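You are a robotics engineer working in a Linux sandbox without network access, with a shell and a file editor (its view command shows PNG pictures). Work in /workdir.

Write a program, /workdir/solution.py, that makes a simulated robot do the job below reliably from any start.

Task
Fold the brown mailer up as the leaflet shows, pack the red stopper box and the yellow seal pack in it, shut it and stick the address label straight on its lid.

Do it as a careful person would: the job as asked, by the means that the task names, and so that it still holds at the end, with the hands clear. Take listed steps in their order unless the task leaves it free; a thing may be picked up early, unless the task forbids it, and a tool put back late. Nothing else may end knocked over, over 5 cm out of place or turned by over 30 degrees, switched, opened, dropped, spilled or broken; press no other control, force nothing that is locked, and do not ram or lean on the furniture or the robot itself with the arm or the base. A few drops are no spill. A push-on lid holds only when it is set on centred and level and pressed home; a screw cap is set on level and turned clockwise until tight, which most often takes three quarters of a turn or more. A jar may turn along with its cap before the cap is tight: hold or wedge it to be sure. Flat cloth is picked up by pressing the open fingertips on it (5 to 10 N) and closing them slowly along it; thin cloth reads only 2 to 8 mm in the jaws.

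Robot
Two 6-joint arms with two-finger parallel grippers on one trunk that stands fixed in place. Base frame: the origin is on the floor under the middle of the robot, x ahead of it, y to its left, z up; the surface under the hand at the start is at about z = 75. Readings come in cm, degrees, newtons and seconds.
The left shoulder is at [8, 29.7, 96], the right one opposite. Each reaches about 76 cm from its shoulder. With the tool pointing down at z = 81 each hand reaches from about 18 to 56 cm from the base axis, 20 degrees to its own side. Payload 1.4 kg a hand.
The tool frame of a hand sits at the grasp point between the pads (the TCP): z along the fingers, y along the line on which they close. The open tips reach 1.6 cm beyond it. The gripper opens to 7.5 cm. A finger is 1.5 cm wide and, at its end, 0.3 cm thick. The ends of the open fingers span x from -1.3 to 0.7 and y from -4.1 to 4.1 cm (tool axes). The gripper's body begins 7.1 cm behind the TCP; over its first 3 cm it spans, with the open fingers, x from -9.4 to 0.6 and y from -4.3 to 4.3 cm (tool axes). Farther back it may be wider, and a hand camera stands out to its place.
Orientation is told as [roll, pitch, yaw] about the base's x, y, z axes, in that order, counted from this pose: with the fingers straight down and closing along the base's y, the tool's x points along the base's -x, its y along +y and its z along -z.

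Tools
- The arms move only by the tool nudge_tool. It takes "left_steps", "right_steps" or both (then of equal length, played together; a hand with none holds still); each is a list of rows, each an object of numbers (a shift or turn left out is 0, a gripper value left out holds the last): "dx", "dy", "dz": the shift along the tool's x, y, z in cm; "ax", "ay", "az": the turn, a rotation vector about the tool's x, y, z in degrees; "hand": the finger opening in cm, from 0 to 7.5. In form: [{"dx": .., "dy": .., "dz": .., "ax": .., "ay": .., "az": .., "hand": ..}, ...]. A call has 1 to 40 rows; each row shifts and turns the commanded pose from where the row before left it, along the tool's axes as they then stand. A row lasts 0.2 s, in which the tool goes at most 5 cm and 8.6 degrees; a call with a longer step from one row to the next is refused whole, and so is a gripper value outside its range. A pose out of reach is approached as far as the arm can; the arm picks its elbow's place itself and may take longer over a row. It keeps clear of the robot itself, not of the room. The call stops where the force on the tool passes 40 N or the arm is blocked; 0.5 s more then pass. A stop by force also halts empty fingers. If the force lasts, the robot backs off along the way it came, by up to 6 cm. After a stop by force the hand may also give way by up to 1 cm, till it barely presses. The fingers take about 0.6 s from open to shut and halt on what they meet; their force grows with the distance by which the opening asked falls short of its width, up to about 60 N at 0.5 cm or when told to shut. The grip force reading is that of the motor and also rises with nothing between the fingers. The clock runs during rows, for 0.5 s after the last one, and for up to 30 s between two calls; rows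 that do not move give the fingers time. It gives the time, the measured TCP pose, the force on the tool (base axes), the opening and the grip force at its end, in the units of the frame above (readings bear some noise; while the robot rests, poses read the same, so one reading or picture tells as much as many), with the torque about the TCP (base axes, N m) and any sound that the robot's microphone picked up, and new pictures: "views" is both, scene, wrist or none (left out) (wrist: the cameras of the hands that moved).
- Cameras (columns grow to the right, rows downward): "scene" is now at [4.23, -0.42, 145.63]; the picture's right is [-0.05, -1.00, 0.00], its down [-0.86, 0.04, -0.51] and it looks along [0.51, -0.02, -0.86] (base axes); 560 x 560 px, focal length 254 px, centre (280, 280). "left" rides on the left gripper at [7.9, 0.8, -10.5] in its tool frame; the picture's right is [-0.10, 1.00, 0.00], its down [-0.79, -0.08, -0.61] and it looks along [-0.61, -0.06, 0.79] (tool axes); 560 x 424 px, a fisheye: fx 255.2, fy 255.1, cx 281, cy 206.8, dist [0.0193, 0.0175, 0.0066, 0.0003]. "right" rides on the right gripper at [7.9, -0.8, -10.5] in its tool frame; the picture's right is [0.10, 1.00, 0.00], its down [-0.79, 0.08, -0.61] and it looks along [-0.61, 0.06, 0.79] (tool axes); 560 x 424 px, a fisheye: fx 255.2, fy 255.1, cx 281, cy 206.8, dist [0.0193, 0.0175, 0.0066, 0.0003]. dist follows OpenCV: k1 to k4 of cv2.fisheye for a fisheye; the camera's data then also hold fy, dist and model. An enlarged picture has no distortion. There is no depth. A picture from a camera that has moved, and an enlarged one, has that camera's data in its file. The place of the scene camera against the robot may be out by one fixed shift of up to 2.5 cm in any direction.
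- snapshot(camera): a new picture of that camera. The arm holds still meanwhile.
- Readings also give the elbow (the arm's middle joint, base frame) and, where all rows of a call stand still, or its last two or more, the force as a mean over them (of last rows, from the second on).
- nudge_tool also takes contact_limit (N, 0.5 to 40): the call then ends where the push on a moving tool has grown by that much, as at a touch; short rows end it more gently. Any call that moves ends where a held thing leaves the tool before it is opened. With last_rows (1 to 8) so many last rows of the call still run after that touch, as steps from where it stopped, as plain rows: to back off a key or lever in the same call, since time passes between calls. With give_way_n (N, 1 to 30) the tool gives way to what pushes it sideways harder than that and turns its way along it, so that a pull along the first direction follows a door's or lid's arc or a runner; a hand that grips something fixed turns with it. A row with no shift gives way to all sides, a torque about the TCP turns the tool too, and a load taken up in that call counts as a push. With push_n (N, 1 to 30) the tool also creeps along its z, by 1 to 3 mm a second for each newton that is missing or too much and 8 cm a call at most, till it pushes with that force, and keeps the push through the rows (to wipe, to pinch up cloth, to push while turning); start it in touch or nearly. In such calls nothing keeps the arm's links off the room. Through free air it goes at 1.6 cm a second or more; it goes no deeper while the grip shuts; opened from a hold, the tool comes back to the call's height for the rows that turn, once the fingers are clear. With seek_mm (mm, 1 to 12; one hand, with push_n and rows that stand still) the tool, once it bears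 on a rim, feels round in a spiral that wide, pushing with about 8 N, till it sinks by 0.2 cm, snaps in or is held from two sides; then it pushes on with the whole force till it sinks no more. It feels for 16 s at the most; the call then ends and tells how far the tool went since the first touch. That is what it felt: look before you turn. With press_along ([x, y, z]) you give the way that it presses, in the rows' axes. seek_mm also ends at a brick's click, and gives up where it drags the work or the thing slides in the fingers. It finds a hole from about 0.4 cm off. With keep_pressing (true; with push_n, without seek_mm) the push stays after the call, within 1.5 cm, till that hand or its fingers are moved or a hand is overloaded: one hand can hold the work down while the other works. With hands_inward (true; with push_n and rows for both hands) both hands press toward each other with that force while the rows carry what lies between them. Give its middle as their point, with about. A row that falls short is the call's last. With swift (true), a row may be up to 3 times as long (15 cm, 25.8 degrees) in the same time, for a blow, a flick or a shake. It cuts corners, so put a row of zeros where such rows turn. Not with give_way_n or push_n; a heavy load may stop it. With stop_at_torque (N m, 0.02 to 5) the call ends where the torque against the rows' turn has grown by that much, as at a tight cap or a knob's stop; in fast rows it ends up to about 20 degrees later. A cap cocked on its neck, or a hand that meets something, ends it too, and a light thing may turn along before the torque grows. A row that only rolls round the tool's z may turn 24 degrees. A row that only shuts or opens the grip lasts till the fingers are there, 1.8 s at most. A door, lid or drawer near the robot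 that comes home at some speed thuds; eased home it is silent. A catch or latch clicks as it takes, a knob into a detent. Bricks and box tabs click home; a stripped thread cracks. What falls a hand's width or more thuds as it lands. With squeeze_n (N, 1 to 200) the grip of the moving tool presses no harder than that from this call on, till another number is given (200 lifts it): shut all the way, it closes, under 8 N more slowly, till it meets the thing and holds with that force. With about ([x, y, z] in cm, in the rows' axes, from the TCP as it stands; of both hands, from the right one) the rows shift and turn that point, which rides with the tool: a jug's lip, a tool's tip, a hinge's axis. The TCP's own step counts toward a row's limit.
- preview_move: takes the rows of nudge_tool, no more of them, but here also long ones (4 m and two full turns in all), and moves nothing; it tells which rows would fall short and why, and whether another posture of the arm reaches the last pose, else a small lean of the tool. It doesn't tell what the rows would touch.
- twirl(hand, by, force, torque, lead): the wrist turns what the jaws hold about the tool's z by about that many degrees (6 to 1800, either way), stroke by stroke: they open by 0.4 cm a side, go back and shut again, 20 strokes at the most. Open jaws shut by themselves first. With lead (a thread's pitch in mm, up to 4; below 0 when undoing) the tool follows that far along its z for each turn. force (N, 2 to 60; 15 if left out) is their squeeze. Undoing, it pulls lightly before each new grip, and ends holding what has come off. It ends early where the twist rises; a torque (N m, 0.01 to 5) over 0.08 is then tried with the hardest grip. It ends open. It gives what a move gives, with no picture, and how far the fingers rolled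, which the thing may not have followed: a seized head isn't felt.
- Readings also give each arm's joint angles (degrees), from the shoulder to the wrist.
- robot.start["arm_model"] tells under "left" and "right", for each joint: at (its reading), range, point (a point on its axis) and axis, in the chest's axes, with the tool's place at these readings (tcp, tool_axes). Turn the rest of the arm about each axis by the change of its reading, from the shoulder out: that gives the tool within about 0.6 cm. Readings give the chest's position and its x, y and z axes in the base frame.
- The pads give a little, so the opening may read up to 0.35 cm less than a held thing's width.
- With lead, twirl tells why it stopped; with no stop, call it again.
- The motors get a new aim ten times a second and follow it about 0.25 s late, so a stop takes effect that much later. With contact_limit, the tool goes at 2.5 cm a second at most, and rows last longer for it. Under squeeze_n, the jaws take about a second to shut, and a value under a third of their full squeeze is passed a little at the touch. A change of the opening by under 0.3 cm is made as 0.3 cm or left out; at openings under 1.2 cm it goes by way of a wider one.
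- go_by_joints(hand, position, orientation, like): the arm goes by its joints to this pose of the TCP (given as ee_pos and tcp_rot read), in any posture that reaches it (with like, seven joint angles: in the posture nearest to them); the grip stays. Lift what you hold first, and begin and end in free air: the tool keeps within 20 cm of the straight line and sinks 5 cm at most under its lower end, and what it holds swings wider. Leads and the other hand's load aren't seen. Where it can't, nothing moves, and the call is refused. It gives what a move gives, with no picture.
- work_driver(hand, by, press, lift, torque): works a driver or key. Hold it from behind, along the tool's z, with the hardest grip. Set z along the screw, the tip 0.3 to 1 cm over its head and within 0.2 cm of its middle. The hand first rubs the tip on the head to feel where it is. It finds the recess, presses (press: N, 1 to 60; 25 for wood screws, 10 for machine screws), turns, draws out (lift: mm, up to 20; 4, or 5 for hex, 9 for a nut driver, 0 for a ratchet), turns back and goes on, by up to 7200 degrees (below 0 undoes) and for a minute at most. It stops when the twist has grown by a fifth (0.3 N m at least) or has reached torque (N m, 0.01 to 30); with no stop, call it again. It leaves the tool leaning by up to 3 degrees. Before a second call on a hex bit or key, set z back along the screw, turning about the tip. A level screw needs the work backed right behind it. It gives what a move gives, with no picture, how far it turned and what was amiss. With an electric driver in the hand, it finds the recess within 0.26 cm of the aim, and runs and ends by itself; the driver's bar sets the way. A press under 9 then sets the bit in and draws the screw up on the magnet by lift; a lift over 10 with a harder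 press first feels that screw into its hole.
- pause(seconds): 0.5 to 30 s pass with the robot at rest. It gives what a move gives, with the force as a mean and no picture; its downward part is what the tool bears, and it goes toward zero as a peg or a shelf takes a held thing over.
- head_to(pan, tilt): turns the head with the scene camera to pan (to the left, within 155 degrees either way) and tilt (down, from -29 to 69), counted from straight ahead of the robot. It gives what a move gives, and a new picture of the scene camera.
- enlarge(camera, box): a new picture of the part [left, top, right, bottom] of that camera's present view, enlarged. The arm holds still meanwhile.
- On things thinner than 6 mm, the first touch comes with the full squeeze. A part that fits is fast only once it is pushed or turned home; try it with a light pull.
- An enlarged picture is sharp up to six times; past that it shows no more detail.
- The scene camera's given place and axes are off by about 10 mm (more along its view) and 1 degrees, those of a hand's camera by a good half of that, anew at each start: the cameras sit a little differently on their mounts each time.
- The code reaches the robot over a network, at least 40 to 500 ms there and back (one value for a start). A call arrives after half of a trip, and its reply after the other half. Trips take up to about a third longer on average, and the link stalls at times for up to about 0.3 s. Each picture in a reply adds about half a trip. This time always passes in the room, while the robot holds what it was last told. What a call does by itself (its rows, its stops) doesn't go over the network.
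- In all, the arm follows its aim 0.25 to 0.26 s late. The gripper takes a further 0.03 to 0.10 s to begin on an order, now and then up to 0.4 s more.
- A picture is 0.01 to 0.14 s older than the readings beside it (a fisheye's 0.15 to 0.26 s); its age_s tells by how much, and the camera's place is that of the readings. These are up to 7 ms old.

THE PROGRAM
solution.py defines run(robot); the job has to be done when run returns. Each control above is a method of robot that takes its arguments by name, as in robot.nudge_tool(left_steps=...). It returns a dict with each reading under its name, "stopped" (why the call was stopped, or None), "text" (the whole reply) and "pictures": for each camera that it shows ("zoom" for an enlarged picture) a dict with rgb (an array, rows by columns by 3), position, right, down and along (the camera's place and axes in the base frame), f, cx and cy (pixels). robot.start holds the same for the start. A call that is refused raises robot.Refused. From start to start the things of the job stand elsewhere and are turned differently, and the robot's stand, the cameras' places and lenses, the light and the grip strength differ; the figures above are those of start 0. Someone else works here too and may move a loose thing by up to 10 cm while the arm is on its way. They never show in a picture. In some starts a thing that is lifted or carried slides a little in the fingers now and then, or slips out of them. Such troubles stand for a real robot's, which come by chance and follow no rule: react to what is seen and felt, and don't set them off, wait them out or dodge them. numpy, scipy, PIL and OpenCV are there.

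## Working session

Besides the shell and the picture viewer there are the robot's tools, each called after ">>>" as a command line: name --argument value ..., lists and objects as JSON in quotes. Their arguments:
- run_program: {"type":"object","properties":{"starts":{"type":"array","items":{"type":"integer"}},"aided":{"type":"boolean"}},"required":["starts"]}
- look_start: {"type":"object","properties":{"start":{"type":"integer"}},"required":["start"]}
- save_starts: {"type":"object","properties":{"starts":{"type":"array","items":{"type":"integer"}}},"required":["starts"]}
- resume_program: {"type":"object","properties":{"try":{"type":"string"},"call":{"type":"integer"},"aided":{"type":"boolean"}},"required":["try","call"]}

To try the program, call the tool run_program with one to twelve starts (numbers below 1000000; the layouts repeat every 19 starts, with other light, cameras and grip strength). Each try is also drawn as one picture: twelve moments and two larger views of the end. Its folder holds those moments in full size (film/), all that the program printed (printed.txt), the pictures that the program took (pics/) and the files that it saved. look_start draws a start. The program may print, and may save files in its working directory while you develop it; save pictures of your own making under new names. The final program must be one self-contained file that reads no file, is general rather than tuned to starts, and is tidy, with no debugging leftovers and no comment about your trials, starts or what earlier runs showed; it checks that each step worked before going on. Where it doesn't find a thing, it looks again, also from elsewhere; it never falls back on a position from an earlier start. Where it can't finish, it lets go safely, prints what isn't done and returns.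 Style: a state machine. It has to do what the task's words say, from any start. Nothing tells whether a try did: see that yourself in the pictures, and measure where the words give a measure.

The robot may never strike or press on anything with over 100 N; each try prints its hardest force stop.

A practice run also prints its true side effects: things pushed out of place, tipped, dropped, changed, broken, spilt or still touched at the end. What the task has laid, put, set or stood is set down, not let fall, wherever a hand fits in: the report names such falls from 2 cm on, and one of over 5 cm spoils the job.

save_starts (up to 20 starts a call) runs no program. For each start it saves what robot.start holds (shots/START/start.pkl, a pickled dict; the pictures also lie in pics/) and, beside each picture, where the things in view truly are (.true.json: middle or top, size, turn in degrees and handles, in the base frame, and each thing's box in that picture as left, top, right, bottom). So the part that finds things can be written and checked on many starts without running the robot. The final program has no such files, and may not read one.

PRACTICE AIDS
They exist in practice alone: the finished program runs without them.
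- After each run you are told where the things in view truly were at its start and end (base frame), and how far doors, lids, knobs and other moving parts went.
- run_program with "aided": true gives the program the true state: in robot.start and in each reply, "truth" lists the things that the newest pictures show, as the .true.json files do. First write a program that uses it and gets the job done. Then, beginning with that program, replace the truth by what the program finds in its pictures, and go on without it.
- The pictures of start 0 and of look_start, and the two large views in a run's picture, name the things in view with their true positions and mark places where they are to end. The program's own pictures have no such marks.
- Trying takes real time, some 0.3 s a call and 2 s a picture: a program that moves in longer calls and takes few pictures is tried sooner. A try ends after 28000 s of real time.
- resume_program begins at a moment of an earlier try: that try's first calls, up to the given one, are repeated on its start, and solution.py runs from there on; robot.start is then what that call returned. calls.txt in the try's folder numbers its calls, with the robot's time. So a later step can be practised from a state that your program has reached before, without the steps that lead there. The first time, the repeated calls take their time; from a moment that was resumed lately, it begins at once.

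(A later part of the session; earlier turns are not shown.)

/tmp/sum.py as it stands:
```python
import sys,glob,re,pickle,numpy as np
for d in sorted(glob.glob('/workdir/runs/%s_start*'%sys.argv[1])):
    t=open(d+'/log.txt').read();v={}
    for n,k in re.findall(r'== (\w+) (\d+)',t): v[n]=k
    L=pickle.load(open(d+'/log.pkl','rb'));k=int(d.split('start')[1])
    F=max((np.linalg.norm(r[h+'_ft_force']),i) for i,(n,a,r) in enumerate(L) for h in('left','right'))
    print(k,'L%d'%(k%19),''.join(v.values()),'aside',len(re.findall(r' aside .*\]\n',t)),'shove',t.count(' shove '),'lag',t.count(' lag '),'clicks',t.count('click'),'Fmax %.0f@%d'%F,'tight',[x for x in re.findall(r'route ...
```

```bash
cd /workdir/dev; cp -r fin fin_049; ls /workdir/runs | grep ^049; python /tmp/sum.py 049 | cut -c1-220
```

```text
049_start1141
049_start1142
049_start1143
049_start1144
049_start1146
049_start1147
049_start1149
049_start1150
049_start1151
049_start1152
049_start1157
049_start1158
1141 L1 142322322 aside 0 shove 1 lag 6 clicks 4 Fmax 20@108 tight [] ['-1.13 -0.68 1.40 0.83'] ['0.57 0.17 0.45 0.97'] T 0
1142 L2 142322532 aside 2 shove 0 lag 6 clicks 4 Fmax 21@208 tight [] ['-1.36 -0.20 1.06 0.84'] ['0.52 0.00 0.42 0.96'] T 1
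1143 L3 152337 aside 2 shove 2 lag 0 clicks 2 Fmax 26@251 tight [] [] [] T 0
1144 L4 142332322 aside 0 shove 0 lag 6 clicks 4 Fmax 21@109 tight [] ['-1.10 -0.25 3.02 0.83'] ['0.84 0.04 0.33 0.96'] T 1
1146 L6 142322522 aside 1 shove 0 lag 6 clicks 4 Fmax 20@130 tight [] ['-0.26 -0.16 10.33 0.87'] ['1.05 -0.20 -0.41 0.98'] T 1
1147 L7 132322322 aside 2 shove 0 lag 6 clicks 4 Fmax 19@120 tight [] ['-1.44 -0.49 3.74 0.85'] ['0.61 -0.10 -0.78 0.98'] T 1
1149 L9 132323422 aside 2 shove 0 lag 6 clicks 4 Fmax 22@234 tight [] ['-1.05 -1.01 2.54 0.86'] ['0.91 -0.22 -0.10 0.99'] T 0
1150 L10 142322322 aside 2 shove 0 lag 6 clicks 4 Fmax 22@129 tight [] ['-0.70 -0.64 2.46 0.85'] ['1.30 -0.29 -1.12 0.97'] T 1
1151 L11 132322522 aside 2 shove 0 lag 6 clicks 4 Fmax 22@103 tight [] ['-0.11 -0.37 -3.41 0.86'] ['0.96 -0.23 0.10 0.97'] T 0
1152 L12 1102322322 aside 2 shove 4 lag 6 clicks 4 Fmax 21@242 tight [] ['-0.69 -0.62 2.05 0.86'] ['0.31 0.07 -0.07 0.99'] T 2
1157 L17 142322322 aside 2 shove 0 lag 6 clicks 4 Fmax 19@137 tight [] ['-1.09 -0.59 2.65 0.84'] ['0.15 -0.16 2.34 0.97'] T 0
1158 L18 142333322 aside 2 shove 0 lag 6 clicks 4 Fmax 25@233 tight [] ['-1.10 -0.65 3.14 0.85'] ['0.55 -0.26 -1.04 0.97'] T 1
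```

```bash
cd /workdir/runs/049_start1143; grep -v '^[0-9]*    \.' log.txt | cut -c1-200 | sed -n '1,400p' | awk '/roll_left_side/{f=1} f' | head -120
```

```text
209 == roll_left_side 1 t 435.40
210   look 0.71 [35.9,-0.1,-0.2] back wall -1 left outer wall 1 left wall top 0 left inner wall 0
211 item yellow seal pack [30.9,36.4,55.0] 1.80 0.86
212 item red stopper box [54.8,33.3,23.4] 2.80 0.88
214   T fwall 86
214   look 0.70 [35.9,-0.1,-0.2]
218   T M [36.3,-0.1,75.1] 0.0 0; Lbear 90; bwall 38
218   look 0.62 [36.0,-0.2,0.2] back wall 36
227   T M [39.7,0.5,75.7] -5.0 3; Rbear 80; Router 3; bwall 87
227   look 0.55 [39.6,0.1,-6.7] back wall 87
232   T M [39.8,0.4,75.9] -6.0 4; Linner 6; Router 6; Lwall  6; Louter 11; fwall 87
232   look 0.52 [39.8,0.1,-7.9] left outer wall 12
234   T M [40.2,0.1,75.4] -8.0 1; Rbear 78; Linner 13; Lwall  99; Louter 90; Lfear 90; Router 5; Lbear 91; Rfear 80
234   look 0.63 [40.0,-0.3,-8.5] left wall top 57 left inner wall 55
235   !! stopped stopped in row 3 (left hand): the held thing left the tool; the commanded pose is now the measured one
238   T M [40.7,-0.4,75.2] -8.0 0; Linner 110; Rbear 81; Lbear 90; Lwall  70; Rfear 78; bwall 86
238   look 0.70 [40.5,-0.4,-7.9]
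244   T M [40.7,-0.4,75.1] -8.0 0; Linner 108; Lwall  72
244   look 0.71 [40.5,-0.4,-8.1]
250   T Linner 106; Lwall  74
250   look 0.72 [40.5,-0.4,-8.1]
261 == roll_left_side 2 t 525.00
263 anchored left [0.0,0.1,-0.0]
265 anchored right [-0.1,0.0,-0.2]
266   T M [40.7,-0.3,75.1] -8.0 0; Router 4; Lwall  80
266   look 0.72 [40.5,-0.4,-7.5] back wall 84 left outer wall 89 left wall top 79 left inner wall 99
267 item yellow seal pack [30.9,36.4,55.0] 1.80 0.85
268 item red stopper box [54.8,33.3,23.4] 2.80 0.88
270   T bwall 83
270   look 0.74 [40.5,-0.4,-7.5]
275   T M [40.8,-0.2,75.2] -8.0 0; Rbear 89; bwall 87; Linner 100
275   look 0.73 [40.5,-0.3,-7.8] back wall 87
277   !! heard click, click
280   T M [41.3,0.7,75.2] -12.0 0; Rbear 85; Linner 97; Lwall  82; fwall 88
280   look 0.75 [41.0,0.6,-11.5]
288 == roll_left_side 3 t 572.00
291   T M [43.0,2.7,75.1] -23.0 0; Lwall  83; Rbear 71
291   look 0.70 [42.7,2.5,-22.1] back wall 87 left outer wall 89 left wall top 91 left inner wall 88
291 == roll_right_side 1 t 580.60
292   look 0.71 [42.7,2.6,-22.4] right outer wall 4 right wall top 0 right inner wall 0
294   T Linner 96
294   look 0.70 [42.7,2.6,-22.4]
299   T M [43.8,6.7,75.3] -1.0 1; Lwall  84
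299   look 0.66 [43.5,6.6,-0.6]
304   T M [43.4,7.1,75.3] 0.0 1; Linner 97; Rinner 4; Rwall  4; Router 14
304   look 0.70 [43.1,7.1,0.3] right outer wall 16
306   T M [43.3,7.7,75.2] 0.0 0; Lwall  83; Rfear 107; Rbear 91; Router 5; bwall 86
306   look 0.67 [43.0,7.5,-0.2] right wall top 87 right inner wall 55
309   T M [43.8,7.6,75.3] 1.0 0; Rfear 89; Rbear 83; Rwall  64; Rinner 3
309   look 0.79 [43.6,7.6,1.6]
315   T M [44.0,7.8,75.2] 2.0 0; Rfear 90; fwall 90
315   look 0.82 [43.7,7.6,2.2]
321   T Rfear 91; Rbear 84
321   look 0.82 [43.7,7.7,2.2]
332 == roll_right_side 2 t 660.70
335   T M [44.0,7.7,75.1] 2.0 0; Linner 96
335   look 0.78 [43.7,7.6,2.1] right outer wall 5 right wall top 75 right inner wall -8
337   T Rfear 84
337   look 0.73 [43.7,7.7,2.1]
340   T M [43.9,7.8,75.2] 2.0 0; Linner 97; Rbear 82
340   look 0.74 [43.7,7.7,1.9]
345   T M [43.8,7.8,75.2] 2.0 0
345   look 0.74 [43.6,7.7,1.7] right outer wall 5
347   T M [43.9,8.0,75.2] 2.0 0; Rfear 110; Rbear 91; Router 6
347   look 0.75 [43.6,7.9,1.5] right wall top 100 right inner wall 55
350   T M [44.3,8.2,75.3] 3.0 0; Rfear 88; Rbear 83; Rwall  66
350   look 0.82 [44.1,8.2,3.3]
356   T M [44.5,8.4,75.2] 4.0 0; Rfear 90; Rbear 82; fwall 91
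356   look 0.83 [44.3,8.3,3.9]
362   T M [44.6,8.5,75.2] 4.0 0
362   look 0.83 [44.3,8.4,4.2]
373 == roll_right_side 3 t 742.50
376   T M [44.6,8.5,75.1] 4.0 0; Linner 96
376   look 0.77 [44.3,8.4,4.3] right outer wall 4 right wall top 74 right inner wall -4
378   T Rfear 84
378   look 0.72 [44.3,8.4,4.3]
383   T M [43.8,7.4,75.2] 1.0 0; Linner 97; Lwall  84; Rbear 81
383   look 0.75 [43.5,7.3,1.0]
388   T M [43.1,7.2,75.2] 0.0 0; Router 5
388   look 0.74 [42.9,7.1,-0.3] right outer wall 5
390   T M [43.2,7.3,75.2] 0.0 0; Rfear 111; Rbear 91; Router 6
390   look 0.73 [42.9,7.2,-0.5] right wall top 95 right inner wall 55
393   T M [43.8,7.5,75.3] 1.0 1; Rfear 89; Lwall  83; Rbear 85; Rwall  68
393   look 0.82 [43.6,7.4,1.4]
399   T M [43.8,7.7,75.2] 2.0 0; Rfear 91; Rbear 88
399   look 0.82 [43.6,7.5,2.0]
405   T M [43.8,7.8,75.2] 2.0 0
405   look 0.83 [43.6,7.6,2.1]
416 == roll_right_side 4 t 826.50
419   T M [43.9,7.7,75.1] 2.0 0; Linner 96
419   look 0.78 [43.6,7.6,2.1] right outer wall 4 right wall top 79 right inner wall -7
421   T Rfear 84
421   look 0.75 [43.6,7.7,2.1]
424   T M [43.9,7.5,75.2] 2.0 0; Linner 97; Lwall  84; Rbear 86
424   look 0.77 [43.6,7.4,2.2]
429   T M [43.6,7.9,75.2] 2.0 0
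429   look 0.77 [43.4,7.7,2.1] right outer wall 5
431   T M [43.7,8.0,75.2] 2.0 0; Rfear 111; Rbear 91
431   look 0.73 [43.4,7.9,1.9] right wall top 92 right inner wall 55
434   T M [44.2,8.2,75.3] 4.0 0; Rfear 89; Rbear 85; Rwall  70
434   look 0.83 [44.0,8.2,3.9]
440   T M [44.3,8.5,75.2] 4.0 0; Rfear 90; Lwall  83; Rbear 86
440   look 0.83 [44.1,8.3,4.3]
446   T M [44.4,8.5,75.2] 5.0 0; Rfear 91; Rbear 87
446   look 0.83 [44.1,8.4,4.4]
457 == roll_right_side 5 t 913.00
460   T M [44.3,8.4,75.1] 4.0 0; Linner 96
460   look 0.78 [44.0,8.3,4.2] right outer wall 5 right wall top 75 right inner wall -1
462   T Rfear 84
462   look 0.74 [44.0,8.3,4.2]
467   T M [43.7,7.4,75.2] 1.0 0; Linner 97; Rbear 84
467   look 0.75 [43.4,7.3,0.9]
472   T M [43.1,7.2,75.2] 0.0 0
472   look 0.76 [42.8,7.1,-0.3] right outer wall 5
474   T M [43.2,7.3,75.2] 0.0 0; Lwall  84; Rfear 112; Rbear 91
474   look 0.74 [42.9,7.2,-0.5] right wall top 97 right inner wall 55
477   T M [43.8,7.6,75.3] 1.0 0; Rfear 88; Rbear 86; Rwall  71; fwall 90
477   look 0.82 [43.5,7.5,1.3]
483   T M [43.9,7.7,75.2] 2.0 0; Rfear 91; Lwall  83; Rbear 89; fwall 91
483   look 0.83 [43.6,7.6,1.7]
```

```bash
cd /workdir/dev; cat fin/g_job.py
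```

```text
# ---- The job ----

def both(crease, value):
    return {f"{hand} {crease}": value for hand in SIDE}


def flap(hand, outer, top, inner):
    return {f"{hand} outer wall": outer, f"{hand} wall top": top, f"{hand} inner wall": inner}


OPEN_BOX = {"front wall": 90, "back wall": 90, **both("front ear", 90), **both("back ear", 90),
            **flap("left", 90, 90, 90), **flap("right", 90, 90, 90)}
FAILED_FITS = (ValueError, IndexError, cv2.error)  # what a fit raises when its picture shows nothing to fit
UNSEEN = ground((20, -60), (80, 60), 2, FEEDER[2] + 0.5).reshape(-1, 3)


class Bench:
    """What the robot knows of the work before it, and the skills that the steps share."""

    def __init__(self, robot):
        self.arms = Arms(robot)
        self.eyes = Eyes(self.arms)
        self.shape = self.room = self.zone = self.load = self.label = None
        self.items, self.stations, self.unseen, self.attempts, self.moved = {}, {}, {}, [], set()

    @property
    def place(self):
        return vec(*self.shape.origin[:2], heading(self.shape.M[:, 0]))

    def side(self, hand):
        return Side(hand, self.shape.origin, self.shape.M)

    def angle(self, crease):
        return self.shape.angles.get(crease, 0)

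    def card(self):
        return card_points(self.shape.angles)

    def expect(self, angles=(), place=None):
        """Note what a move should have done to the mailer."""
        x, y, yaw = self.place if place is None else place
        self.shape = Shape(vec(x, y, TABLE), turn(EZ, yaw), {**self.shape.angles, **dict(angles)})

    def look(self, ranges=()):
        """See where the mailer is, and how the creases stand that may be anywhere within ranges."""
        ranges, guess, fits = dict(ranges), self.shape, []
        for attempt, reach in enumerate((3, 12, 3)):
            if attempt == 2:
                guess = locate(self.eyes.wide(), self.shape, 24, range(-180, 180, 5))[1]
            points = self.card() @ guess.M.T + guess.origin
            low, high = points.min(0), points.max(0)
            view = self.eyes.close((low + high) / 2, (high - low).max() + 3 * reach + 4)
            shape = fit(view, guess, ranges, reach)
            fits.append((share_met(view, shape) - 0.1 * (attempt == 2), shape))
            if fits[-1][0] > 0.5:
                break
        share, shape = max(fits, key=lambda result: result[0])
        note("  look", share, vec(*shape.origin[:2], heading(shape.M[:, 0])), *[f"{n} {shape.angles[n]:.0f}" for n in ranges])
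        if share < 0.3:
            raise Trouble("the mailer does not look as it should")
        self.expect({name: shape.angles[name] for name in ranges}, vec(*shape.origin[:2], heading(shape.M[:, 0])))

    def confirm(self):
        """With a hand about to touch it, make sure that the mailer is still where it was."""
        before = self.place
        self.look()
        if not near(self.place, before, (1.2, 1.2, 4)):
            raise Trouble("the mailer has been moved")

    def in_box(self, item):
        return near(self.side("left").local(put(np.zeros(3), item.place)), 0, (5, 8, 1))

    def find(self, name):
        """Look for an item. One that shows nowhere is taken to be where it was, if the mailer hides that place."""
        known = self.items.get(name)
        item = known and self.eyes.item_near(name, self.shape, known.place)
        item = item or self.eyes.search(self.eyes.find_item, name, self.shape) or self.peek(name)
        if not item and known and (self.in_box(known) or self.eyes.hidden(known, self.shape)):
            item = known
        if not item:
            raise Trouble(f"did not find the {name}")
        self.items[name] = item
        return item

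    def peek(self, name):
        """Look for an item with the left hand's camera, which sees behind the mailer too."""
        item = None
        for spot, lean in LOOKOUTS:
            pose = Side.of("left", np.zeros(3)).tip(spot, lean)
            if not item and (self.room is None or self.room.admits("left", pose, 3)):
                self.travel("left", pose)
                item = self.eyes.item_from("left", name, self.shape)
        self.park("left")
        return item

    def obstacles(self, but=None):
        if self.room is None:
            return UNSEEN
        things = [item_points(item) for name, item in self.items.items() if name != but]
        return np.vstack([put(self.card(), self.place), self.room.fixed] + things)

    def travel(self, hand, pose, *more, want=3.0, but=None):
        self.arms.go(hand, *self.arms.way_to(hand, pose, self.obstacles(but), want), *more)

    def work(self, hand, strokes):
        for speed, way in strokes:
            self.arms.go(hand, *way, speed=speed)

    def reach(self, hand, strokes, confirm=False):
        """Go through free air to where the strokes begin, and make them."""
        (speed, way), *rest = strokes
        if confirm or speed < 3:
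            self.travel(hand, way[0])
            if confirm:
                self.confirm()
            self.work(hand, [(speed, way[1:])] * (len(way) > 1) + rest)
        else:
            self.travel(hand, *way)
            self.work(hand, rest)

    def together(self, strokes):
        """Both hands go to where their strokes begin, and make them in step."""
        for hand in SIDE:
            self.travel(hand, strokes[hand][0][1][0])
        self.confirm()
        for (speed, left), (_, right) in zip(strokes["left"], strokes["right"]):
            self.arms.move({"left": left, "right": right}, speed)

    def park(self, *hands):
        for hand in hands or SIDE:
            if np.linalg.norm(self.arms.aim(hand).p - parking(hand).p) > 0.1:
                self.travel(hand, parking(hand))
            self.arms.anchor(hand)

    def check_hold(self, hand):
        if not 0.08 < self.arms.opening(hand) < 1.5:
            raise Trouble(f"the {hand} hand has no hold on the card")

    def take(self, hand, grip, squeeze=200, confirm=True):
        """Grip an upright part of the mailer from above. Gives the hand's pose."""
        self.reach(hand, [(3, from_above(grip))], confirm)
        self.arms.grip(hand, 0, squeeze)
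        self.check_hold(hand)
        return opened(self.arms.pose(hand), 0)

    def release(self, hand, up=8.0, back=0.0):
        """Ease off, open the fingers and draw them away."""
        pose = self.arms.pose(hand)
        self.arms.go(hand, pose, speed=1)
        self.arms.grip(hand, 3)
        self.arms.withdraw(hand, shifted(backed(pose, back), up * EZ), speed=2)

    def lift_off(self, hand, up=9.0):
        pose = self.arms.pose(hand)
        self.arms.withdraw(hand, pose, shifted(pose, up * EZ), speed=2)

    def carry(self, hand, goal):
        aim = self.arms.aim(hand)
        self.arms.go(hand, *[carried(aim, self.place, place) for place in between(self.place, goal)[1:]], speed=1.5)
        self.expect(place=goal)
        self.check_hold(hand)

    def haul(self, hand, grip, goal, squeeze=200):
        """Take hold of the mailer and slide it to goal. The hand keeps its hold."""
        places = [] if near(self.place, goal, (1, 1, 3)) else self.room.path(self.card(), self.place, goal, hand, grip)
        self.take(hand, grip, squeeze)
        for place in places:
            self.carry(hand, place)
        self.look()
        for _ in range(2):
            if near(self.place, goal, (1, 1, 3)):
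                break
            self.carry(hand, goal)
            self.look()

    def haul_by_ear(self, hand, lean, goal):
        """Haul by a back ear. Where that grip is out of reach, another one first brings the mailer nearer."""
        for first, first_lean in [(hand, lean), *itertools.product((hand, OTHER[hand]), (25, 35, 8, 42))]:
            if self.room.allows([Need(first, from_above(ear_grip(self.side(first), first_lean)))]):
                break
        else:
            first, first_lean = hand, lean
        self.haul(first, ear_grip(self.side(first), first_lean), goal)
        if (first, first_lean) != (hand, lean):
            self.release(first)
            if first != hand:
                self.park(first)
            self.haul(hand, ear_grip(self.side(hand), lean), goal)

    def check_below(self, name, hand):
        """The item as the hand over it sees it. If it does not, the scene camera has to show it there twice."""
        item = self.items[name]
        seen = self.eyes.item_from(hand, name, self.shape, item)
        if not seen:
            if not near(self.unseen.get(name, np.zeros(3)), item.place, (1, 1, 5)):
                self.unseen[name] = item.place
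                raise Trouble(f"the {name} is not under the hand")
            return item
        M = turn(EZ, item.place[2])
        off = (seen.place - item.place) @ M
        off[2] = wrap(2 * off[2]) / 2
        note("below", name, item.place, off)
        if seen.size != item.size or not near(off, 0, (3, 3, 12)):
            self.items[name] = seen
            raise Trouble(f"the {name} has been moved")
        # The camera looks along the item at a slant, and so judges that way least well.
        return item._replace(place=item.place + M @ (off * (0.7, 1, 1)))

    def grasp_for(self, name, choices, hands):
        """A hand and a grasp for an item, but none that has failed where it lies now."""
        item = self.items[name]
        failed = [grasp for place, grasp in self.attempts if near(place[:2], item.place[:2], 1)]
        return find_grasp(self.room, item, self.obstacles(name), [g for g in choices if g not in failed], hands)

    def pick(self, name, hand, grasp):
        above = shifted(taking(grasp, self.items[name].place), HOVER)
        self.attempts.append((self.items[name].place, grasp))
        self.travel(hand, above)
        slack = self.arms.settle(hand, above.p)
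        item = self.check_below(name, hand)
        pose = taking(grasp, item.place)
        if apart(shifted(pose, HOVER), above)[0] > 0.4:
            self.arms.go(hand, shifted(pose, slack + HOVER), speed=1)
            slack = self.arms.settle(hand, pose.p + HOVER)
        self.arms.go(hand, shifted(pose, slack), speed=1)
        if self.arms.pose(hand).p[2] > pose.p[2] + 1.3:
            raise Trouble(f"a finger came down on something beside the {name}")
        self.arms.settle(hand, pose.p, 1)
        self.arms.grip(hand, 0, 25)
        if abs(self.arms.opening(hand) + 0.15 - item.size[1]) > 0.6:
            raise Trouble(f"did not get the {name} squarely")
        self.load = name, hand, grasp
        self.attempts.pop()
        self.arms.withdraw(hand, opened(shifted(pose, 5.5 * EZ), 0), speed=1)

    def check_load(self):
        name, hand, _ = self.load
        if self.arms.opening(hand) < self.items[name].size[1] - 1:
            self.load = None
            raise Trouble(f"the {name} slipped out of the fingers")

    def set_down(self, place, heights, floor=0.0):
        """Lower the carried item onto place, by way of these heights, and open the fingers."""
        name, hand, grasp = self.load
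        self.check_load()
        slack = self.arms.settle(hand, setting(grasp, place, heights[0]).p)
        for height in heights[1:]:
            pose = setting(grasp, place, height)
            self.arms.go(hand, shifted(pose, slack), speed=1)
            if self.arms.pose(hand).p[2] > pose.p[2] + 1.3:
                self.arms.go(hand, setting(grasp, place, heights[0]), speed=1)
                raise Trouble(f"the {name} met something on its way down")
        self.check_load()
        self.arms.settle(hand, setting(grasp, place, floor + 0.05).p, 2)
        self.arms.grip(hand, min(7.5, self.items[name].size[1] + (0.7 if floor else 2)))
        self.items[name], self.load = self.items[name]._replace(place=place), None

    def set_on_table(self, place):
        name, hand, grasp = self.load
        self.travel(hand, setting(grasp, place, 5.5), want=5.5, but=name)
        self.set_down(place, (5.5, 0.7))
        self.arms.withdraw(hand, shifted(self.arms.aim(hand), 5.5 * EZ), speed=1.5)

    def put_aside(self, name, busy):
        """Move an item off the busy points, to where it is easy to see and take. Tells whether there was a way to."""
        item, other = (self.items[key] for key in sorted(SIZES, key=lambda key: key != name))
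        choice = self.grasp_for(name, GRASPS, SIDE)
        box = put(card_points(OPEN_BOX), self.stations["lid"])
        there = choice and (spare_place(self.room, item, other, choice, np.vstack([busy, self.eyes.shadow(box)]), box)
                            or spare_place(self.room, item, other, choice, busy, box))
        note("aside", name, choice, item.place, there and there.place)
        if not there:
            return False
        self.pick(name, *choice)
        self.set_on_table(there.place)
        self.moved.add(name)
        self.park()
        return True

    def clear(self, places):
        """Put aside the items that lie where the mailer will pass."""
        busy = np.vstack([self.zone, sweep(self.card()[::3], [self.place, *places])])
        tree = cKDTree(busy[:, :2])
        for name in SIZES:
            if tree.query(item_points(self.find(name))[:, :2])[0].min() < (0.3 if name in self.moved else 1.5):
                self.put_aside(name, np.vstack([busy, put(FLAT, self.stations["back ears"])]))

    def let_go(self):
        """After trouble: put back what is carried, free the fingers and take the hands away."""
        def ease_off(hand):
            self.arms.go(hand, self.arms.pose(hand), speed=1)

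        def open_up(hand):
            if self.arms.opening(hand) > 0.015 and not (self.label and hand == "right"):
                self.arms.grip(hand, min(7.5, self.arms.opening(hand) + 2))

        def back_off(hand):
            pose = self.arms.pose(hand)
            self.arms.go(hand, backed(pose, 3), shifted(backed(pose, 5), 4 * EZ), speed=1)

        busy = [hand for hand in ("right", "left") if np.linalg.norm(self.arms.pose(hand).p - parking(hand).p) > 3]
        steps = [lambda: self.load and self.set_on_table(self.items[self.load[0]].place)]
        steps += [functools.partial(step, hand) for step in (ease_off, open_up, back_off, self.park) for hand in busy]
        for step in steps:
            try:
                step()
            except Trouble as trouble:
                print("While letting go:", trouble)
        self.load = None


class Job(Bench):
    """The state machine.

    A state starts with the hands parked. It looks whether its step is done and, if so, gives the next state.
    If not, it does the step and gives itself, so that the result is checked.
    """

    STATES = {  # what each state sees to, and how often it may be entered
        "survey": ("finding the things", 4),
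        "fold_back_ears": ("the back ears", 16),
        "raise_front_wall": ("the front wall", 7),
        "fold_front_ears": ("the front ears", 8),
        "roll_left_side": ("the back and left walls", 7),
        "roll_right_side": ("the right wall", 6),
< truncated lines 326-560 >
...t in steps], speed=0.8)
        self.expect({"back wall": 87}, self.place + (0.8 * slide, 0, 0))
        for tolerance in (1.5, 2, 2.5, 3.5):
            self.check_hold("right")
            self.look({"back wall": (65, 98)})
            if abs(self.angle("back wall") - 88) < tolerance:
                return
            aim += 88 - self.angle("back wall")
            self.arms.go("right", back_wall_at(side, grip, start, aim, 5, slide), speed=0.8)
        raise Trouble("the back wall did not come upright")

    def roll_right_side(self):
        if self.side_is_done("right"):
            self.expect(OPEN_BOX)
            return self.pack
        self.haul("left", wall_grip(self.side("left")), self.stations["right side"], 25)
        self.roll_side("right", 20)
        self.release("left", 7)
        return self.roll_right_side

    def roll_side(self, hand, tilt):
        """With the other hand holding the mailer: roll a side flap over the ears and seat its tabs."""
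        holder, outer, clicks = OTHER[hand], hand + " outer wall", self.arms.clicks
        if self.angle(outer) > 80:
            last = side_roll(self.side(hand))[0][1][-1]
            self.reach(hand, [(1.5, [shifted(last, 7 * EZ), last])])
        else:
            above, under = side_scoop(self.side(hand))
            level, flat = self.arms.aim(holder), self.angle(outer) < 25
            self.reach(hand, [above])
            if flat:
                self.arms.go(holder, leaned(self.side(holder), level, tilt), speed=0.6)
            self.work(hand, [under])
            if flat:
                self.arms.go(holder, level, speed=0.6)
                self.expect({outer: 17})
                self.look({outer: (0, 35)})
            self.work(hand, side_roll(self.side(hand)))
            self.expect({**flap(hand, 90, 92, 55), hand + " front ear": 90, hand + " back ear": 90})
            self.look({hand + " wall top": (0, 100), hand + " inner wall": (0, 100)})
            if self.angle(hand + " wall top") + self.angle(hand + " inner wall") < 70:
                raise Trouble(f"the {hand} flap did not roll over")
        self.work(hand, side_clinch(self.side(hand)))
        self.expect(flap(hand, 90, 80, 100))
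        self.seat_tabs(hand, clicks)
        self.arms.grip(hand, 2.2)
        side = self.side(hand)
        self.arms.go(hand, palm(side, 0, 2.2, 2.5), opened(wall_grip(side), 2.2), speed=1)
        self.arms.withdraw(hand, opened(shifted(wall_grip(side), 7 * EZ), 3), speed=2)
        if self.arms.clicks > clicks:
            self.latched.add(hand)
            self.expect(flap(hand, 90, 90, 90))

    def seat_tabs(self, hand, clicks):
        """Press the wall's top with the jaws lightly shut, till its tabs click into their slots."""
        for force in (13, 16, 20):
            self.look()
            side = self.side(hand)
            self.arms.grip(hand, 0, 5)
            self.arms.go(hand, palm(side, 4), palm(side, force), speed=0.4)
            if self.arms.clicks == clicks:
                rocked = [swung(palm(side, force), side.at(0, 9.5, 7.5), turn(side.M @ EX, a)) for a in (4, -4, 0)]
                self.arms.go(hand, *rocked, speed=0.3)
            if self.arms.clicks > clicks:
                return
            self.arms.go(hand, opened(self.arms.pose(hand), 0), speed=1)
            self.arms.grip(hand, 0)

    def pack(self):
        self.look()
        if not near(self.place, self.stations["lid"], (2, 2.5, 6)):
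            self.haul("left", wall_grip(self.side("left")), self.stations["lid"], 25)
            self.release("left", 7)
            return self.pack
        for name, v in SEATS.items():
            item = self.find(name)
            along, across, _ = self.side("left").local(put(corners(item.size), item.place)).T
            inside = self.in_box(item)
            note("seat", name, vec(along.min(), along.max(), across.min(), across.max()))
            if inside and along.min() > -5.4 and across.min() > -8.2 and across.max() < (8.2 if v > 0 else 0.4):
                continue
            choice = self.grasp_for(name, PACKING, ["left"])
            if choice:
                self.put_in(name, choice[1], v)
            elif inside:
                continue
            elif not self.put_aside(name, put(self.card(), self.place)):
                raise Trouble(f"found no way to take the {name}")
            return self.pack
        return self.shut_lid

    def put_in(self, name, grasp, v):
        self.pick(name, "left", grasp)
        way = packing_way(grasp, self.place, v)
        self.travel("left", way[0], want=5.5, but=name)
        self.check_load()
        self.look()
        self.arms.go("left", *packing_way(grasp, self.place, v), speed=2)
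        self.set_down(vec(*put(vec(0.4, v, 0), self.place)[:2], self.place[2]), (9.2, 5, 1.1), CARD)
        out = shifted(self.arms.aim("left"), self.side("left").along(-1, -0.4 * np.sign(v), 10))
        self.arms.go("left", out, speed=1.2)
        self.arms.withdraw("left", shifted(out, self.side("left").along(-3.5, 16 - v, 2)))

    def shut_lid(self):
        self.look({"lid": (-10, 95), "tuck flap": (-15, 100)})
        if self.angle("lid") > 84:
            self.expect({"lid": 90, "tuck flap": 90, **both("lid wing", 90)})
            return self.stick_label
        if self.angle("lid") > 58:
            self.reach("left", lid_press(self.side("left"), self.angle("lid")))
            self.expect({"lid": 90, "tuck flap": 90})
            return self.shut_lid
        wings = both("lid wing", (-5, 95)) if self.angle("lid") < 36 else {}
        self.look({"lid": (-10, 60), "tuck flap": (-15, 60), **wings})
        lid = self.angle("lid")
        if lid < 18 or min(self.angle(hand + " lid wing") for hand in SIDE) < 70:
            self.fold_wings()
        elif lid < 40:
            self.lower_lid()
        if self.angle("lid") < 36:
            raise Trouble("the lid did not stay down")
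        holder = self.side("left")
        self.reach("left", brace(holder))
        self.crease_tuck(holder)
        self.tuck_in(holder)
        return self.shut_lid

    def fold_wings(self):
        lid = max(self.angle("lid"), -4)
        self.together({hand: wing_fold(self.side(hand), min(self.angle(hand + " lid wing"), 65), lid) for hand in SIDE})
        for hand in SIDE:
            self.check_hold(hand)
        self.expect({"lid": 47, "tuck flap": -5, **both("lid wing", 90)})
        self.arms.go("right", wing_grip(self.side("right"), 95, 49, down=5))
        self.leave_wing("left")
        self.lower_lid(held=True)

    def leave_wing(self, hand):
        pose = self.arms.pose(hand)
        self.arms.go(hand, pose)
        self.arms.grip(hand, 1.5)
        self.arms.withdraw(hand, backed(pose, 5.5), speed=1)
        self.arms.withdraw(hand, shifted(self.arms.aim(hand), self.side(hand).along(3, 5, 3)))

    def lower_lid(self, held=False):
        """A fingertip bends the lid down so far that it springs back to half shut."""
        self.look({"lid": (15, 60)})
        side, lid = self.side("left"), self.angle("lid")
        self.reach("left", [lid_press(side, lid)[0], (0.6, [on_lid(side, lid, 2.5)])])
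        if held:
            self.leave_wing("right")
        goal, force = 66, 4
        for _ in range(2):
            steps = zip(np.linspace(lid, goal, 4), np.linspace(2.5, force, 4))
            self.arms.go("left", *[on_lid(side, *step) for step in steps], speed=0.8)
            for _ in range(3):
                u, _, z = side.local(self.arms.point("left", LID_TOUCH)) - HINGE
                short = goal - 1 - np.degrees(np.arctan2(-u, z))
                note("lid short", short, force)
                if not 2.5 < short < 30:
                    break
                force += short / 3
                self.arms.go("left", on_lid(side, goal, force), speed=0.5)
            self.arms.go("left", *[on_lid(side, goal, force)] * 3, on_lid(side, goal), on_lid(side, 42, gap=2), speed=1)
            self.expect({"lid": 44, "tuck flap": 0})
            self.look({"lid": (15, 60)})
            side, lid = self.side("left"), self.angle("lid")
            if lid > 41:
                break
            goal += min(10, 47 - lid)

    def braced(self, holder, stroke, pushes):
        """The right hand makes a stroke while the left one pushes back on the lid's hinge."""
        self.arms.move({"right": stroke[1], "left": [bracing(holder, push) for push in pushes]}, stroke[0])

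    def crease_tuck(self, holder):
        self.look()
        if self.angle("tuck flap") < 8:
            strokes = tuck_start(self.side("right"), self.angle("lid"), self.angle("tuck flap"))
            self.reach("right", strokes[:2])
            self.check_hold("right")
            self.work("right", strokes[2:])
            self.expect({"lid": 45, "tuck flap": 12})
            self.look({"lid": (38, 52), "tuck flap": (0, 20)})
        for _ in range(3):
            if self.angle("tuck flap") > 39:
                return
            approach, fold, away = tuck_fold(self.side("right"), self.angle("lid"), self.angle("tuck flap"))
            self.reach("right", [approach])
            self.braced(holder, fold, (2.5, 3.5, 4))
            self.braced(holder, away, (2, 1.5))
            self.expect({"lid": 44, "tuck flap": 50})
            self.look({"lid": (25, 62), "tuck flap": (0, 60)})
        if self.angle("tuck flap") <= 39:
            raise Trouble("the tuck flap did not take a crease")

    def tuck_in(self, holder):
        """Push the tuck flap under, take that corner between the fingers and lead it down behind the front wall."""
        side, start, extra = self.side("right"), np.clip(self.angle("lid"), 40, 48), np.zeros(3)

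        def lag(lid):
            """How far the near finger is off its spot on the flap; the force is put right by that."""
            tip = side.local(self.arms.point("right", side.finger(-1, self.arms.opening("right"))))
            off = (tuck_spot(lid) - tip) * (1, 0, 1)
            extra[:] += np.clip(off, -1.5, 1.5) * (1.07, 0, 2.67) * (np.abs(off) > 0.25)
            note("lag", lid, off, extra)
            return off

        def corner(lid, opening, down=0.0):
            force = TUCK_PUSH * slant(lid + TUCKED + 90) + down * slant(lid + 90) + extra
            return near_finger(side, tuck_spot(lid), 32 + (lid - start) / 2, opening, force)

        approach, under = tuck_under(side, self.angle("lid"), self.angle("tuck flap"), start)
        self.reach("right", [approach])
        self.braced(holder, under, np.linspace(2, 4, 6))
        for _ in range(4):
            if lag(start) @ slant(start + TUCKED + 90) < 0.5:
                break
            self.arms.go("right", corner(start, 5.6), speed=0.5)
        else:
            raise Trouble("the tuck flap did not go under the lid")
        span = 3.8 / np.sin(np.radians(122 - start)) + 0.2
        self.arms.go("right", *[corner(start, opening) for opening in (5.2, span + 0.4, span)], speed=0.5)
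        lag(start)
        for step in range(1, 9):
            lid = min(start + 7 * step, 67)
            self.arms.go("right", corner(lid, span, min(3, 1.5 * step)), speed=0.5)
            if lag(lid)[2] > -0.5 and lid == 67:
                break
        over, home = lid_home(side, 67)
        self.braced(holder, over, (1, 0))
        self.work("right", [home])
        self.expect({"lid": 90, "tuck flap": 90})
        self.arms.withdraw("left", bracing(holder, None, 1), bracing(holder, None, 2, 8), speed=1.5)
        self.lift_off("right", 8)

    def stick_label(self):
        self.look({"lid": (60, 95)})
        if self.angle("lid") < 84:
            return self.shut_lid
        (u, v, askew), overlap = self.eyes.label_at(put(vec(0, -1.75, 7.5), self.place), self.shape.M)
        note("on lid", u, v, askew, overlap)
        if overlap > 0.7 and self.visits[self.stick_label] > 1:
            print(f"Done. The label lies {abs(askew):.0f} degrees off straight, {np.hypot(u, v):.1f} cm from its mark.")
            return None
        self.label = self.label or self.peel_label()
        lay = label_lay(self.place, self.show_label())
        self.label = None
        self.work("right", lay[:2])
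        left = self.side("left")
        first = dab(left, 2, -0.5)
        self.reach("left", [(3, [shifted(first[0], 4.5 * EZ), first[0]]), (0.6, first[1:])])
        self.work("right", lay[2:])
        self.park("right")
        spots = ((0, -1.75), (-3.2, 0.2), (-3.2, -3.7), (0, -3.7), (3.2, -3.7), (3.2, 0.2))
        self.arms.go("left", first[1], first[0], speed=1)
        for spot in spots:
            above, on, pressing = dab(left, *spot)
            self.arms.go("left", above, speed=2)
            self.arms.go("left", on, pressing, pressing, on, above, speed=0.7)
        self.lift_off("left", 6)
        return self.stick_label

    def peel_label(self):
        """Peel the label off its feeder. Gives how it should sit in the fingers."""
        label = self.eyes.search(self.eyes.find_label)
        if label is None:
            raise Trouble("did not find the label")
        for spare, azimuth, pitch in itertools.product(SPARES, (35, 28, 42, 20, 50), (20, 28, 35, 12)):
            pinch, held = label_pinch(label, azimuth, pitch)
            strokes = label_take(label, pinch)
            poses = poses_of(strokes + label_lay(self.place, held)) + [label_shown(self.place, held)]
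            if all(self.room.admits("right", pose, -1.2, spare) for pose in poses):
                break
        else:
            raise Trouble("cannot reach the label")
        note("label grasp", azimuth, pitch, spare)
        self.reach("right", strokes[:2])
        self.arms.settle("right", pinch.p, 2)
        self.arms.grip("right", 0, 15)
        if self.arms.opening("right") < 0.015:
            self.arms.grip("right", 4.5)
            pinch = label_pinch(label, azimuth, pitch, 3)[0]
            self.arms.settle("right", pinch.p, 2)
            self.arms.grip("right", 0, 15)
        self.work("right", label_take(label, pinch)[2:])
        return held

    def show_label(self):
        """Bring the label over the lid. Gives how it is seen to sit in the fingers."""
        held = self.label
        self.look()
        self.travel("right", label_shown(self.place, held), want=8)
        M = self.arms.pose("right").R @ held.axes
        (u, v, askew), overlap = self.eyes.label_at(self.arms.point("right", TIP) - M @ held.tip, M)
        note("in hand", u, v, askew, overlap)
        seen = overlap > 0.75 and np.hypot(u, v) < 3.5
        if not seen and self.arms.opening("right") < 0.015:
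            self.label = None
            raise Trouble("the label is not in the fingers")
        if not seen:
            return held
        # The label droops, so its picture overstates how deep it sits.
        return Held(held.axes @ turn(EZ, askew), (held.tip - vec(0.6 * u, v, 0)) @ turn(EZ, askew))


def run(robot):
    job = Job(robot)
    job.run()
```

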